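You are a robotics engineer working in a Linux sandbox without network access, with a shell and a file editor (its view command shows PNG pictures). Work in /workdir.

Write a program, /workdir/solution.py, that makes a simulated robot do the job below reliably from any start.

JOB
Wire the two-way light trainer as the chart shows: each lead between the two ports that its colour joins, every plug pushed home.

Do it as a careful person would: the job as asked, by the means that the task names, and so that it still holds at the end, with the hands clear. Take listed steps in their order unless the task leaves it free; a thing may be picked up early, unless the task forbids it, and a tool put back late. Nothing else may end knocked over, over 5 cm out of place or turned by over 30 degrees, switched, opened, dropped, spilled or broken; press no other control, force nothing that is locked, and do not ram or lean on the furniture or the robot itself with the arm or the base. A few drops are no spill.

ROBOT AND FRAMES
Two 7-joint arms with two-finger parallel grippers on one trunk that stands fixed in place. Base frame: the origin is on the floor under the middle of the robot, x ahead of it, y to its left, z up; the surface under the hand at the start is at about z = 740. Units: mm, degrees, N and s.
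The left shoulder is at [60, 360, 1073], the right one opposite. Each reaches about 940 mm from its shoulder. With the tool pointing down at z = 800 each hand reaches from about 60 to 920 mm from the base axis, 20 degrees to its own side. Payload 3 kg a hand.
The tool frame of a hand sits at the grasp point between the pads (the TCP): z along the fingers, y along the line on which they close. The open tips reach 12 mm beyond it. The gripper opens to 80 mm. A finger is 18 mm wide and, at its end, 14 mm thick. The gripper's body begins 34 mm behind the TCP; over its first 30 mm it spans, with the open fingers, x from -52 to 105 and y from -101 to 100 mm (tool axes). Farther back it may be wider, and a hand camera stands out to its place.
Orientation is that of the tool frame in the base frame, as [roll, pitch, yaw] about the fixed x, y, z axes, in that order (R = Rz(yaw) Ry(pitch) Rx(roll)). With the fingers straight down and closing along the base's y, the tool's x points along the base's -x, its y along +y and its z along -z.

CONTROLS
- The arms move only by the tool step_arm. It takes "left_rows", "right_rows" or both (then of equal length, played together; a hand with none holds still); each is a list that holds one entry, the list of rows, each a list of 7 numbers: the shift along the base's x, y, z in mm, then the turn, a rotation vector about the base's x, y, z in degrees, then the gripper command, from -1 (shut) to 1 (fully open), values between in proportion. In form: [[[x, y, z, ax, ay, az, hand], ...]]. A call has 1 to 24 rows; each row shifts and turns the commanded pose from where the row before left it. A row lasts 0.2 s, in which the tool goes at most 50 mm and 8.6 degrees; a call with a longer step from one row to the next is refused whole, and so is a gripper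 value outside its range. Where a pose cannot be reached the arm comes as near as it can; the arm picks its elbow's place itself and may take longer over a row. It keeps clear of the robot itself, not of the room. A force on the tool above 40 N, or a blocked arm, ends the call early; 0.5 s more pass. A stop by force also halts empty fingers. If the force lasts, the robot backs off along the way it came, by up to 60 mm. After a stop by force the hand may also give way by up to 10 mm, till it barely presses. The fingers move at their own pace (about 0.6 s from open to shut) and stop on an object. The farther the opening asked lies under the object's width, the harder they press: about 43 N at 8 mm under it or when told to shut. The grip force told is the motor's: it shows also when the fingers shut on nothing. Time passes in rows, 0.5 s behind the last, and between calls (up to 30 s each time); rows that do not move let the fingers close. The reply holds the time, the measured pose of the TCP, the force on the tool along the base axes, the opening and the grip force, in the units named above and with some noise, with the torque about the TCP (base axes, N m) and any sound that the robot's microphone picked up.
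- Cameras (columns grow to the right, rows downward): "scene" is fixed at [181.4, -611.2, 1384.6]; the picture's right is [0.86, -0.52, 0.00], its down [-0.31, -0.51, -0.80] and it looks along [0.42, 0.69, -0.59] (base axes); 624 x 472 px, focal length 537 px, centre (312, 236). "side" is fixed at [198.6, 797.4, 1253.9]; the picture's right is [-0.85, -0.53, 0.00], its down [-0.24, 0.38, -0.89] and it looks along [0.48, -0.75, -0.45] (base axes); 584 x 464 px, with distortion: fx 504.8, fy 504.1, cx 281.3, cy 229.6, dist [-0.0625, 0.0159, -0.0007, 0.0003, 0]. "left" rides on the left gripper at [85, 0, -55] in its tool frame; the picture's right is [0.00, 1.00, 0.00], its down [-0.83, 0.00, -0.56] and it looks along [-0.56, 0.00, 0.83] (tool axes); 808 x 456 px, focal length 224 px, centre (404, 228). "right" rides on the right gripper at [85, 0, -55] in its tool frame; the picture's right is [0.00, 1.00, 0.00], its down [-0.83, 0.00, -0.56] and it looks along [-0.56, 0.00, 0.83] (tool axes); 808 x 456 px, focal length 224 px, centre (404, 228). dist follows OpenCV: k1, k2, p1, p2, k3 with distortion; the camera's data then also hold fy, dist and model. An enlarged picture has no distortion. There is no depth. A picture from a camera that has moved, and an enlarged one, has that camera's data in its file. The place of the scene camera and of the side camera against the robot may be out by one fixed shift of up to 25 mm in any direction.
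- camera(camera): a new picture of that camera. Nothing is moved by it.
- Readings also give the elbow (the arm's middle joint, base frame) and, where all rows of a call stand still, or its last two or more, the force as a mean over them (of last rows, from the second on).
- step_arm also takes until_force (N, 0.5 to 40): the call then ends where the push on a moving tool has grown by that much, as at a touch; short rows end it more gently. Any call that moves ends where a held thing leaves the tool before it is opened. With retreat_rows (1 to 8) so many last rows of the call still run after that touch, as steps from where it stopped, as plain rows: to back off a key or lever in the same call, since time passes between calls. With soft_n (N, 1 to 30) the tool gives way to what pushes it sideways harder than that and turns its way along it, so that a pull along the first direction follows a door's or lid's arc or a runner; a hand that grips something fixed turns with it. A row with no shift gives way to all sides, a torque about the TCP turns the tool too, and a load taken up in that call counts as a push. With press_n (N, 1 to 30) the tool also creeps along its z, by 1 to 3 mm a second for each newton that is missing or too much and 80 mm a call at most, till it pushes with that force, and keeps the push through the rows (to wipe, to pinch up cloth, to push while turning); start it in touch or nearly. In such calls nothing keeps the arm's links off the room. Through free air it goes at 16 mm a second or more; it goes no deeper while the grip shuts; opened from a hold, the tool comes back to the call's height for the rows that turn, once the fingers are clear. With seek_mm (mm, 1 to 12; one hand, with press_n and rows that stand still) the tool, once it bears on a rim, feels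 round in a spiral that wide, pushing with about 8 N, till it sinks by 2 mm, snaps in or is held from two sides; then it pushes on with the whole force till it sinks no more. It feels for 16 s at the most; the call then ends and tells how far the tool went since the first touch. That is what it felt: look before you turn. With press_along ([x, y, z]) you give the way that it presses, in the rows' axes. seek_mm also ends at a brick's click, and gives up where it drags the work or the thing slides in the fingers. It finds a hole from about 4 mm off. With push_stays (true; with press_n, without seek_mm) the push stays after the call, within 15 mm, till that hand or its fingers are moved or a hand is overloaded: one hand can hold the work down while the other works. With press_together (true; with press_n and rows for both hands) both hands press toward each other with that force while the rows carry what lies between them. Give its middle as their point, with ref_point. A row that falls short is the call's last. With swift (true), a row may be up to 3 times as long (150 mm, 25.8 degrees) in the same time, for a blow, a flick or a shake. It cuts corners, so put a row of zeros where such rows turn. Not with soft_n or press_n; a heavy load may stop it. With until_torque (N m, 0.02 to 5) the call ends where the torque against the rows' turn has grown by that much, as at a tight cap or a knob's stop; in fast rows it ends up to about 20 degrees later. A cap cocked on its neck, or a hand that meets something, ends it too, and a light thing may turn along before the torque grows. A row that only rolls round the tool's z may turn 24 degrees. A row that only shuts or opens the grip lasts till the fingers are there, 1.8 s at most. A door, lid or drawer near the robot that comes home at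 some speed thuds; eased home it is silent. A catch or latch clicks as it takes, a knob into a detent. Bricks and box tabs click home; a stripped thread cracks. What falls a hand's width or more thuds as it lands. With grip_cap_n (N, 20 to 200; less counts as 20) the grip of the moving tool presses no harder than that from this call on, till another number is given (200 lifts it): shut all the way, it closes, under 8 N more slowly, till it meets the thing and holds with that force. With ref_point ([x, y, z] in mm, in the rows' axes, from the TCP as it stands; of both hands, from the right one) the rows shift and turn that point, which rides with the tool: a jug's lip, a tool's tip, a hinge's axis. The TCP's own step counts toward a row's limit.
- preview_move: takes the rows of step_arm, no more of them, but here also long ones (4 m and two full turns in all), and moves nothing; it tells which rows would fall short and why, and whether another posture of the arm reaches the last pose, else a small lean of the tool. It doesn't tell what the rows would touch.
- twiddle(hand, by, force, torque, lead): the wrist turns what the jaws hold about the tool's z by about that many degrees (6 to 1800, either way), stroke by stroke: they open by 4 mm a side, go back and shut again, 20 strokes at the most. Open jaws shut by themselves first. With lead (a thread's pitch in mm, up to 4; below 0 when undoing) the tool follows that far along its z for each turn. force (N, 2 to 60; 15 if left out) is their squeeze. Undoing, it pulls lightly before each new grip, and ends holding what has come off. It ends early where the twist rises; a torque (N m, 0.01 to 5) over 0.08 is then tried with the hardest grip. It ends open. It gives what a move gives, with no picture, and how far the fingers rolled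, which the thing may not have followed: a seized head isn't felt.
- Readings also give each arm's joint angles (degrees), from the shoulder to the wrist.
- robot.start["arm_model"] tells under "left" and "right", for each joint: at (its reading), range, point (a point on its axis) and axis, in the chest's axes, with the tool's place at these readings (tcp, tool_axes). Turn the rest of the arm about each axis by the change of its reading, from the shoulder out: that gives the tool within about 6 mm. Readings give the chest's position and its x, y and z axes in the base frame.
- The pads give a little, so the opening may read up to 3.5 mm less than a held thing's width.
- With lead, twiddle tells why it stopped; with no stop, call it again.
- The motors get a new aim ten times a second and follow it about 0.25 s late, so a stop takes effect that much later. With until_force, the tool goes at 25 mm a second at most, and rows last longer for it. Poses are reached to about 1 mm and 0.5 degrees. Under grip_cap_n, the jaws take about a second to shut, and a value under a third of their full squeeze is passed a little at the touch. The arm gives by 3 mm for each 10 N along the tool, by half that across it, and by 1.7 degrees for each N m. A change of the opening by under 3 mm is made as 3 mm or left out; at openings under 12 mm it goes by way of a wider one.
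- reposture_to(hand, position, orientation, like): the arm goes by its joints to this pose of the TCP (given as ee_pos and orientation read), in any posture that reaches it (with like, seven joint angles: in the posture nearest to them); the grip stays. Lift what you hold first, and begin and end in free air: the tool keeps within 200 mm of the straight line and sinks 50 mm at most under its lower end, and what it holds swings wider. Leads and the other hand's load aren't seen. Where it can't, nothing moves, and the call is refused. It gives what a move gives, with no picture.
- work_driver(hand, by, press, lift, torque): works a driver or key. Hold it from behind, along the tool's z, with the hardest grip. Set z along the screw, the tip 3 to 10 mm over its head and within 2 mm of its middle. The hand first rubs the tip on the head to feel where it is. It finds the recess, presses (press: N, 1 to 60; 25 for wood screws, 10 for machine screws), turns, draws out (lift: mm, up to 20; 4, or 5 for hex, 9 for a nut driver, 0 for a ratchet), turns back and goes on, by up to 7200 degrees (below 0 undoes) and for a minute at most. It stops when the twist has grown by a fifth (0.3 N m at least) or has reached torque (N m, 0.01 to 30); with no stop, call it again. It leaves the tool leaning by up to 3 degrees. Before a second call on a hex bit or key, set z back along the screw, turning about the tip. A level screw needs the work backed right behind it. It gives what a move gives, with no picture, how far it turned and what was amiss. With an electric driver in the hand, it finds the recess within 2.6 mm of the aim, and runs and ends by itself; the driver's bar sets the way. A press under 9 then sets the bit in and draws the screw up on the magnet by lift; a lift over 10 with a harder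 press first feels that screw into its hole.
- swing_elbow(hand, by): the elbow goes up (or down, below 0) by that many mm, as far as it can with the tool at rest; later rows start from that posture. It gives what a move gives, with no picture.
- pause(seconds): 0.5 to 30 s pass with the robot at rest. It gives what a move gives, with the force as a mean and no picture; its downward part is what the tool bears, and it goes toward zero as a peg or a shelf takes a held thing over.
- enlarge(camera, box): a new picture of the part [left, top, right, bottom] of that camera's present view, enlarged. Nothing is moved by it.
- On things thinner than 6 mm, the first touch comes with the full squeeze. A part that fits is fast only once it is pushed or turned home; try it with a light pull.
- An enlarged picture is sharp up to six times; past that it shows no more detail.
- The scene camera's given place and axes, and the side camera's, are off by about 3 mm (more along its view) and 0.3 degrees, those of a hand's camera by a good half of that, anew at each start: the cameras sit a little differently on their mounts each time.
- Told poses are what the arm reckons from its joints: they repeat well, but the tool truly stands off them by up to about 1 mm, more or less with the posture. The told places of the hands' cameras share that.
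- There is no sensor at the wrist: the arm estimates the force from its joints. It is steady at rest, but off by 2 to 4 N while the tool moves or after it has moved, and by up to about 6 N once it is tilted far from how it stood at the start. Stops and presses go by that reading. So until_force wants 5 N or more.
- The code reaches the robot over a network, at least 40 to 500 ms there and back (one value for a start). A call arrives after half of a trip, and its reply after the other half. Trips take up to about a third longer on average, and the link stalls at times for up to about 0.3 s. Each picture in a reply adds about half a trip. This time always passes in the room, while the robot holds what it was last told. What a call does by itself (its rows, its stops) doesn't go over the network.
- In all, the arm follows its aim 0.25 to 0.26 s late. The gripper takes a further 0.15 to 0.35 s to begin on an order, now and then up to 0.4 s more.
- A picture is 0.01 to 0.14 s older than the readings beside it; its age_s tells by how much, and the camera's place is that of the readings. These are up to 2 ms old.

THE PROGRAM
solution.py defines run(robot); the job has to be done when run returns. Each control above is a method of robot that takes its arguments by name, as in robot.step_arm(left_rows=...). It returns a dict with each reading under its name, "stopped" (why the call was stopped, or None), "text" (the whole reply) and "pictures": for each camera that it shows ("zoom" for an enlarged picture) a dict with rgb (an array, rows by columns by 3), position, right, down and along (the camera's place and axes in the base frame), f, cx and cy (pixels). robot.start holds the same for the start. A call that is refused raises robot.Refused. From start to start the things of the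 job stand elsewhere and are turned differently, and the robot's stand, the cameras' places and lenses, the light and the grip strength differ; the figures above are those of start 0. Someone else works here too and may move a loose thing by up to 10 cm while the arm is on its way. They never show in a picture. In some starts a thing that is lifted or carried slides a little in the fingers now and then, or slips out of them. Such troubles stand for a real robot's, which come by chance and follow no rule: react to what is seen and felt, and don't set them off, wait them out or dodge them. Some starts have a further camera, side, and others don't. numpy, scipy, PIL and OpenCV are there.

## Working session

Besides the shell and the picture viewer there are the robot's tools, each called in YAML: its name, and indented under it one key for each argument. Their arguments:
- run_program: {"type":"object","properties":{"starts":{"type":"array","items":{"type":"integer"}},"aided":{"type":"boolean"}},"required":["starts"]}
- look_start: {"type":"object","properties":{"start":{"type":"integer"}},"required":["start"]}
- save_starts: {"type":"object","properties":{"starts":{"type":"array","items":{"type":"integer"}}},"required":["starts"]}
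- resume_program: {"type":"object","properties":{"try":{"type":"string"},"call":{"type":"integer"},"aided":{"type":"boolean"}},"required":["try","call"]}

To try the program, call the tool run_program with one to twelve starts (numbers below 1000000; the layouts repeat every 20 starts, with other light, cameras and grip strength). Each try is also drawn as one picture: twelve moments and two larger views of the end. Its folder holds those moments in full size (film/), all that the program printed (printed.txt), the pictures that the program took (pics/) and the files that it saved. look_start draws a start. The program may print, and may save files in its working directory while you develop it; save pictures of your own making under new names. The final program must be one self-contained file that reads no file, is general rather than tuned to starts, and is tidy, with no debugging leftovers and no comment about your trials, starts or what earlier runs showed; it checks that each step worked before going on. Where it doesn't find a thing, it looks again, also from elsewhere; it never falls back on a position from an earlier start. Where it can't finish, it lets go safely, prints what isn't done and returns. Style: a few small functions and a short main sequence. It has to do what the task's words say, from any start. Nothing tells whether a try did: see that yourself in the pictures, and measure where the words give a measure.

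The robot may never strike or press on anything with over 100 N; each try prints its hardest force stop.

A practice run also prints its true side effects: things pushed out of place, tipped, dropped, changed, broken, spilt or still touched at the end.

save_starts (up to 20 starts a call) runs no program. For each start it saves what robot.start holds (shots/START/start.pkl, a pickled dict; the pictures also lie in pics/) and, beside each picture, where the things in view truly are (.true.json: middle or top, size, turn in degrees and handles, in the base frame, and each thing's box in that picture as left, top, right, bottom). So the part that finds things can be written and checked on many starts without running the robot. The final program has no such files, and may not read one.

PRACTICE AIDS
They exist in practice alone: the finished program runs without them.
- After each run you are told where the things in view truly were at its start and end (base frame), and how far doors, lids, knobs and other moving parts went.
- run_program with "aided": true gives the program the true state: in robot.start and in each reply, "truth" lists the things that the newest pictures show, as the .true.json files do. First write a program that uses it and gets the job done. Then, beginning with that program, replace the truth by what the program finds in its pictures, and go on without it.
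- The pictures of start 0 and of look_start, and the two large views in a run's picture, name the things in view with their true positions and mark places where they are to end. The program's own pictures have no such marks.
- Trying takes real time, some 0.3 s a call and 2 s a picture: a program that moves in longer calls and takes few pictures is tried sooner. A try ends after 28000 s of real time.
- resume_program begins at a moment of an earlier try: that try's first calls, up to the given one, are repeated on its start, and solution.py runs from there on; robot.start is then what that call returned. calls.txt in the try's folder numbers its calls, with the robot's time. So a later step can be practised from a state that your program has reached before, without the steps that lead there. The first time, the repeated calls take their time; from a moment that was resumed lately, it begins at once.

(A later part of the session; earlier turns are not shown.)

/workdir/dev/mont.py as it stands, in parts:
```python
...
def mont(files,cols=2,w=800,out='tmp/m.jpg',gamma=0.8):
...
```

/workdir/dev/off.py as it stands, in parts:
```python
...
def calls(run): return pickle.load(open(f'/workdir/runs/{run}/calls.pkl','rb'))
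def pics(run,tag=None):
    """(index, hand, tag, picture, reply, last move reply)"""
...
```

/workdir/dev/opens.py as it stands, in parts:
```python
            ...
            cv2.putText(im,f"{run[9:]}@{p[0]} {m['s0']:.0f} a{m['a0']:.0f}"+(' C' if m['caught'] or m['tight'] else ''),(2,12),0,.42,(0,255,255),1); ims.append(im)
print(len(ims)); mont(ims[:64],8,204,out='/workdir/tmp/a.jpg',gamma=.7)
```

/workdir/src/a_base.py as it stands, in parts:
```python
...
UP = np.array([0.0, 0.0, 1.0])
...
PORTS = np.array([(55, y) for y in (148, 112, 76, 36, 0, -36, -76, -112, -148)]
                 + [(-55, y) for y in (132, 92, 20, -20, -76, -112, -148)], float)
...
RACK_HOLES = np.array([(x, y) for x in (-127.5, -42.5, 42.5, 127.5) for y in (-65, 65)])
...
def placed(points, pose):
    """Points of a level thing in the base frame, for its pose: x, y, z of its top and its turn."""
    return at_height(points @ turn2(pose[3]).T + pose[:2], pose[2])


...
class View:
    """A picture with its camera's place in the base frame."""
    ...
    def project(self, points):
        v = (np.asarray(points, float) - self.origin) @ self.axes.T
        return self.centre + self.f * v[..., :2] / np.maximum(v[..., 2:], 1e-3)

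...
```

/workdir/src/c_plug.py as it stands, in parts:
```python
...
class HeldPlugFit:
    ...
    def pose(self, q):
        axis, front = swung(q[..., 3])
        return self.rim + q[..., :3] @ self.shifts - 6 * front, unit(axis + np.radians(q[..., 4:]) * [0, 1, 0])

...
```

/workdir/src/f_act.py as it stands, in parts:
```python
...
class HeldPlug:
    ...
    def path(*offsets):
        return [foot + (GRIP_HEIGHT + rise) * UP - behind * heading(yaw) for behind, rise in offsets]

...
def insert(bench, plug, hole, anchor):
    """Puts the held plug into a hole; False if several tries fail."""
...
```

```bash
cd /workdir && cat > dev/drops.py <<'E'
import sys; sys.path.insert(0,'/workdir/dev')
from miss import *
NAMES='red green black brown blue orange purple yellow'.split()
def load():
    if os.path.exists('/workdir/tmp/drops.pkl'): return pickle.load(open('/workdir/tmp/drops.pkl','rb'))
    out=[]
    for f in sorted(glob.glob('/workdir/runs/029_start*/drops.pkl'),key=lambda f:int(f.split('start')[1].split('/')[0])):
        run=f.split('/')[-2]; P=pics(run,'search'); C=calls(run)
        for d in pickle.load(open(f,'rb')):
            d['run']=run; mine=[p for p in P if d['calls'][0]<=p[0]<d['calls'][1]]
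            d['pics']=[]
            for p in mine:
                pos,rot=pose(p[5],p[1]); d['pics'].append({**p[3],'position':pos+rot.apply(d['camera'][p[1]]['position'])})
            ports,holes,col=d['leads'][d['lead']]
            d['name']={(10,11):'red',(2,4):'green',(6,13):'black',(0,9):'brown',(1,3):'blue',(12,15):'orange',(5,8):'purple',(7,14):'yellow'}[tuple(ports)]
            H=np.concatenate([placed(PORTS,d['T'])]+[placed(RACK_HOLES,r) for r in d['racks']]); d['anchor']=H[holes[0]]; d['hole']=holes[0]
            T=[t for p in mine for t in p[4]['truth'] if t['name']==d['name']+' plug']
            T=[t for t in T if np.linalg.norm(np.array(t['centre'])-d['anchor']-11*UP)>8]
            d['true']=T[-1] if T else None
            out.append(d)
    pickle.dump(out,open('/workdir/tmp/drops.pkl','wb')); return out
if __name__=='__main__':
    for i,d in enumerate(load()):
        t=d['true']; s=''
        if t: c=np.array(t['centre']); s=f"{c} tilt {t['tilt']} span {np.linalg.norm((c-d['anchor'])[:2]):.0f} from drop {np.linalg.norm((c-d['spot'])[:2]):.0f}"
        print(i,d['run'][9:],d['calls'][0],d['name'],d['hand'][0],'anchor',d['hole'],d['anchor'].round(),'spot',d['spot'].round(),s)
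E
python3 dev/drops.py; python3 dev/summ.py 029_start6 029_start11 029_start7 029_start9 | tail -50
```

```text
0 0 150 blue l anchor 3 [664.  81. 780.] spot [586.  78. 904.] [484.  48. 757.] tilt 56 span 183 from drop 107
1 0 262 black l anchor 10 [566. 157. 780.] spot [535.  -8. 840.] [526.  13. 791.] tilt 66 span 150 from drop 22
2 0 289 brown l anchor 22 [780. 288. 763.] spot [718. 294. 886.] [685. 310. 771.] tilt 76 span 97 from drop 37
3 0 345 orange r anchor 15 [521. -79. 780.] spot [584. -82. 904.] 
4 1 39 black l anchor 20 [593.  89. 762.] spot [593. 220. 886.] [611. 256. 752.] tilt 69 span 167 from drop 41
5 1 90 green l anchor 2 [536. -57. 780.] spot [483. -25. 904.] [418.   3. 786.] tilt 90 span 132 from drop 71
6 1 117 blue r anchor 25 [ 424. -381.  762.] spot [ 364. -326.  886.] [ 355. -374.  612.] tilt 21 span 69 from drop 49
7 1 230 red l anchor 16 [423.  90. 762.] spot [479.  62. 887.] [515.  58. 758.] tilt 54 span 97 from drop 36
8 1 339 brown l anchor 0 [543.  14. 780.] spot [453.  26. 905.] [452.  62. 780.] tilt 99 span 103 from drop 36
9 2 67 blue r anchor 13 [513. -19. 780.] spot [562. -57. 905.] [ 622. -152.  746.] tilt 89 span 172 from drop 113
10 2 291 orange r anchor 15 [504. -90. 780.] spot [461. -15. 904.] 
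11 2 405 brown l anchor 0 [650. 190. 780.] spot [779. 290. 857.] [798. 251. 758.] tilt 108 span 161 from drop 43
12 3 39 blue r anchor 25 [ 574. -281.  762.] spot [ 530. -353.  886.] [ 523. -390.  752.] tilt 68 span 121 from drop 37
13 3 65 green l anchor 18 [658. 189. 763.] spot [706. 234. 886.] [744. 300. 768.] tilt 90 span 140 from drop 76
14 3 91 yellow r anchor 31 [ 829. -281.  762.] spot [ 829. -411.  887.] 
15 3 117 black l anchor 20 [743. 189. 763.] spot [683. 206. 887.] [641. 244. 768.] tilt 90 span 116 from drop 57
16 3 142 brown l anchor 22 [828. 190. 763.] spot [783. 232. 887.] [780. 302. 770.] tilt 95 span 122 from drop 70
17 4 40 blue r anchor 25 [ 424. -280.  762.] spot [ 363. -267.  886.] [ 354. -286.  625.] tilt 23 span 71 from drop 21
18 4 93 green l anchor 2 [598.  47. 780.] spot [563.  -7. 904.] [571. -19. 998.] tilt 75 span 71 from drop 14
19 4 122 yellow r anchor 31 [ 679. -281.  762.] spot [ 609. -195.  887.] 
20 4 150 black l anchor 20 [594. 191. 762.] spot [555. 258. 887.] [510. 299. 768.] tilt 90 span 137 from drop 61
21 4 232 purple r anchor 29 [ 594. -281.  762.] spot [ 556. -220.  886.] 
22 5 39 blue r anchor 25 [ 575. -330.  762.] spot [ 575. -460.  887.] [ 590. -500.  751.] tilt 71 span 170 from drop 43
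23 5 66 green l anchor 18 [659. 139. 761.] spot [630.  48. 885.] [617.  27. 788.] tilt 79 span 120 from drop 24
24 5 92 yellow r anchor 31 [ 830. -332.  762.] spot [ 768. -331.  886.] 
25 5 234 brown l anchor 0 [712.  50. 780.] spot [601.  43. 904.] [643. 143. 771.] tilt 76 span 116 from drop 108
26 5 260 purple r anchor 29 [ 745. -332.  762.] spot [ 740. -440.  886.] 
27 6 39 blue r anchor 25 [ 574. -181.  762.] spot [ 529. -249.  886.] [ 499. -318.  746.] tilt 90 span 156 from drop 75
28 6 144 black l anchor 0 [688. 187. 780.] spot [660. 241. 904.] [725. 236. 751.] tilt 72 span 62 from drop 65
29 6 198 yellow r anchor 7 [681. -73. 780.] spot [ 688. -135.  904.] 
30 6 779 orange r anchor 15 [ 575. -133.  780.] spot [ 546. -187.  905.] 
31 7 306 black l anchor 13 [ 502. -149.  779.] spot [ 610. -174.  902.] [ 631. -169.  786.] tilt 90 span 130 from drop 22
32 7 334 purple r anchor 29 [ 645. -332.  761.] spot [ 645. -455.  884.] 
33 7 420 brown l anchor 22 [729. 139. 761.] spot [692. 212. 885.] [672. 262. 768.] tilt 90 span 136 from drop 54
34 9 95 black l anchor 6 [619. -10. 780.] spot [542.  11. 903.] [596. -20. 794.] tilt 0 span 25 from drop 62
35 9 151 blue r anchor 13 [486. -26. 780.] spot [ 516. -120.  904.] [ 559. -141.  746.] tilt 90 span 136 from drop 48
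36 9 302 purple r anchor 29 [ 644. -179.  762.] spot [600. -92. 887.] 
37 9 391 red l anchor 16 [474. 289. 762.] spot [439. 373. 886.] [443. 452. 749.] tilt 75 span 166 from drop 79
38 9 444 brown l anchor 0 [585. 203. 780.] spot [728. 289. 835.] [747. 294. 768.] tilt 90 span 186 from drop 19
39 11 120 green l anchor 2 [614.  46. 780.] spot [553.  45. 903.] [477.  39. 786.] tilt 90 span 137 from drop 76
40 11 147 blue l anchor 3 [610.   6. 780.] spot [614.  81. 904.] [565.  88. 786.] tilt 90 span 94 from drop 50
41 11 255 black l anchor 10 [504.  69. 780.] spot [566.  63. 905.] [604.  94. 798.] tilt 55 span 104 from drop 49
42 13 66 blue r anchor 13 [478. -18. 780.] spot [534. -46. 904.] [582. -56. 786.] tilt 90 span 111 from drop 50
43 13 120 green l anchor 2 [604. 120. 780.] spot [596.  45. 904.] [562.  72. 786.] tilt 90 span 64 from drop 43
44 13 175 yellow r anchor 7 [581. -67. 780.] spot [ 572. -128.  904.] 
45 13 202 purple r anchor 29 [ 642. -181.  762.] spot [ 585. -207.  886.] 
46 13 255 orange r anchor 15 [468. -90. 780.] spot [ 544. -169.  904.] 
47 15 375 purple r anchor 8 [ 778. -197.  780.] spot [ 724. -239.  904.] 
48 15 426 orange r anchor 15 [ 669. -211.  780.] spot [ 658. -278.  904.] 
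49 15 481 red l anchor 10 [639.  27. 780.] spot [609. -30. 905.] [485.  93. 721.] tilt 41 span 167 from drop 174
50 15 535 brown l anchor 0 [741.  97. 780.] spot [703. 146. 905.] [736. 149. 756.] tilt 59 span 53 from drop 34
== 029_start6 16 moves, wiggled 1 t=1654.8 [139 carry thud] [249 first pop] [779 search thud]
  25 blu r r>D1 [92,-61,4,-179,0,40] <33 DROP 7 25 [ 529.  -249.   885.8]>
  129 blk l r>FO [-93,57,4,144,138,80] <138 DROP 11 25 [659.8 241.3 904. ]>
  183 yel r r>D2 [160,-27,11,-145,-103,40] <192 DROP 12 31 [ 688.  -134.9  904.5]>
  209 pur r r>UC [103,-59,4,-138,0,40] str follow0.15 noport f(61°,36mm,q0.51!) follow0.15 noport f(81°,44mm,q0.53) MISS-0.6 UPRIGHT65 f(56°,24mm,q0.47!) follow0.13 f(26°,11mm,q0.48!) f(-66°,27mm,q0.44!) p19/-x p19/-x p19/-x p19/-x p19/-x p19/-x p19/-x f(-64°,26mm,q0.43!) f(-42°,15mm,q0.41!) f(43°,17mm,q0.42!) p18/-x p18/-x p18/-x p18/-x p18/-x p18/-x p18/-x f(-58°,24mm,q0.42!) f(59°,23mm,q0.43!) f(-46°,21mm,q0.41!) p18/-x p18/-x p18/-x p18/-x p18/-x p18/-x p18/-x f(-42°,16mm,q0.39!) f(-25°,10mm,q0.41!) f(-27°,16mm,q0.42!) p19/-x p19/-x p18/-x p19/-x p18/-x p19/-x p18/-x f(-42°,16mm,q0.39!) f(-39°,15mm,q0.42!) f(-54°,25mm,q0.43!) p18/-x p18/-x p18/-x p18/-x p18/-x p18/-x p18/-x <407 reyaw -58.60 -13.17> f(-59°,24mm,q0.41!) f(-26°,11mm,q0.41!) f(46°,18mm,q0.40!) p19/-x p19/-x p18/-x p18/-x <433 wiggle stopped in row 12 (right hand): the force on the tool passed it> p18/-x p19/-x p18/-x f(-44°,19mm,q0.39!) f(-26°,12mm,q0.39!) f(-30°,16mm,q0.38!) p18/-x p18/-x <460 wiggle stopped in row 8 (right hand): the force on the tool passed its> p18/-x p18/-x p18/-x <466 wiggle stopped in row 3 (right hand): the force on the tool passed its> p19/-x <468 wiggle stopped in row 7 (right hand): the force on the tool passed its> p19/-x f(-45°,23mm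,q0.42!) f(-26°,11mm,q0.42!) f(-29°,16mm,q0.38!) p18/-x p18/-x p18/-x p18/-x <495 wiggle stopped in row 12 (right hand): the force on the tool passed it> p18/-x p19/-x p18/-x f(-44°,24mm,q0.41!) f(-66°,23mm,q0.39!) f(-28°,16mm,q0.38!) p19/-x p19/-x <522 wiggle stopped in row 8 (right hand): the force on the tool passed its> p19/-x p19/-x <526 wiggle stopped in row 12 (right hand): the force on the tool passed it> p18/-x p19/-x p19/-x f(-44°,23mm,q0.40!) f(-66°,28mm,q0.45!) f(-27°,16mm,q0.39!) p18/-x p18/-x p18/-x p18/-x <558 wiggle stopped in row 12 (right hand): the force on the tool passed it> p18/-x p19/-x p18/-x f(-45°,25mm,q0.40!) f(-33°,13mm,q0.41!) f(-32°,16mm,q0.35!) p18/-x p18/-x p18/-x p18/-x p18/-x p18/-x <594 wiggle stopped in row 12 (right hand): the force on the tool passed it> p19/-x <597 back 27> f(-48°,22mm,q0.42!) f(-60°,21mm,q0.46!) f(-33°,18mm,q0.44!) <625 trouble the plug had to go back>
  635 pur r r>LL [55,223,4,200,0,80] str stand[7.0, 5.0]q0.3F grip2.3 <651 trouble the fingers did not shut on the plug>
  661 pur r r>LL [151,223,4,200,0,80] str stand[-1.8, 7.2]q0.28T grip2.3 <677 trouble the fingers did not shut on the plug>
  687 pur r r>LL [19,223,4,200,0,80] stand[-0.2, 4.2]q0.26F grip2.5 <701 trouble the fingers did not shut on the plug>
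  711 pur r r>LL [79,223,4,200,0,40] str stand[5.2, 6.4]q0.22T grip0.0 <726 trouble the fingers did not shut on the plug>
  761 ora r r>MO [200,-70,4,-241,-212,80] str <773 DROP 18 44 [ 546.3 -187.2  904.8]>
== 029_start11 19 moves, wiggled 0 t=1312.8
  104 grn l r>LE [-94,70,4,155,146,80] <114 DROP 13 27 [552.8  44.8 903.3]>
  131 blu l D1>SN [34,-66,4,-136,-50,80] <141 DROP 17 17 [614.4  81.4 903.8]>
  241 blk l r>D1 [-91,-242,-4,-134,-118,40] <249 DROP 10 25 [565.8  62.8 904.7]>
  267 pur r r>UC [94,-74,4,-156,0,40] str f(-30°,24mm,q0.48!) p18/0.0s
  301 pur r r>LL [83,223,4,152,164,80] <310 tight 0 23 [ -2.84   1.82 -38.71] [-0.2  1.6 -2.7]> <311 tight 1 23 [ -5.24   2.92 -32.81] [-1.4  0.9 -4.1]> <312 tight 1 23 [ -6.94   4.72 -28.61] [-1.   1.6 -5.3]> <312 back 1> <329 trouble the plug had to go back>
  339 pur r r>LL [131,223,4,154,215,80] stand[4.2, 7.0]q0.16F grip0.0 <353 trouble the fingers did not shut on the plug>
  363 pur r r>LL [179,-65,4,-206,-168,80] str stand[-3.4, 3.4]q0.13F grip0.9 <379 trouble the fingers did not shut on the plug>
  389 pur r r>LL [83,223,4,154,167,80] stand[-1.0, 3.6]q0.23F grip1.2 <403 trouble the fingers did not shut on the plug>
  413 pur r r>LL [143,223,4,154,227,80] str stand[0.6, 4.8]q0.18F grip0.0 <429 trouble the fingers did not shut on the plug>
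== 029_start7 17 moves, wiggled 0 t=1246.8 [314 search thud]
  135 blu l D1>SN [20,-118,4,-136,-14,80] p18/0.0s caught@159[18,34,8] caught@162[0,0,3] caught@166[20,-11,1] caught@170[-12,6,0] caught@174[-15,-14,-2]
  290 blk l FO>U1 [-111,-143,4,-90,20,80] <300 DROP 14 14 [ 609.8 -173.5  902.5]>
  317 pur r r>UC [101,-81,4,-150,0,40] str <328 DROP 2 30 [ 644.8 -455.2  884.4]>
  405 brn l r>SL [-95,29,4,143,0,40] <414 DROP 6 21 [692.4 212.1 885. ]>
  431 red r r>FO [252,101,11,-152,0,40] <435 pre stopped in row 4 (right hand): the force on the tool passed its li> caught@439[1,5,-1] <444 trouble the hand did not get to the plug>
== 029_start9 15 moves, wiggled 1 t=988.9 [107 search pop, thud, thud] [108 pre thud, thud, thud] [375 after thud]
  80 blk l SE>D1 [-73,4,4,90,-58,80] <89 DROP 10 14 [541.9  11.1 903.4]>
  136 blu r r>LN [50,223,4,157,141,80] <145 DROP 7 29 [ 515.8 -119.7  903.6]>
  248 yel r r>D2 [150,-46,4,-134,-72,80] p15/3.0x p16/1.6x p16/2.0x p16/1.2x p17/1.8x p20/-0.s
  285 pur r r>UC [104,-67,4,-154,0,40] str <296 DROP 28 28 [599.8 -92.5 886.6]>
  313 ora r r>DC [81,-50,4,-141,0,40] str p18/-0.s caught@338[-20,23,6]
  374 red l r>FO [-103,53,4,181,0,40] str <385 DROP 6 26 [438.8 373.  885.7]>
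  427 brn l r>FI [-141,34,4,160,146,60] <436 DROP 1 29 [728.5 289.2 835.4]>
```

```bash
cd /workdir
cat > dev/dshow.py <<'E'
# dshow.py cols width view ids...
import sys; sys.path.insert(0,'/workdir/dev')
from drops import *
D=load(); ims=[]
for i in map(int,sys.argv[4:]):
    d=D[i]
    for k in map(int,sys.argv[3].split(',')):
        p=d['pics'][k]; v=View(p,d['mount'][d['hand']]); im=p['rgb'][:,:,::-1].copy()
        if d['true']: cv2.circle(im,tuple(int(x) for x in v.project(d['true']['centre'])),45,(0,255,255),1)
        cv2.circle(im,tuple(int(x) for x in v.project(d['anchor'])),14,(0,255,0),1)
        cv2.putText(im,f"{i} {d['name']} v{k}",(4,22),0,.8,(0,255,255),2); ims.append(im)
mont(ims,int(sys.argv[1]),int(sys.argv[2]),out='/workdir/tmp/a.jpg',gamma=.7)
E
python3 dev/dshow.py 3 640 2 0 1 2 3 4 5 6 7 8 9 10 11
```

```text
(no output)
```

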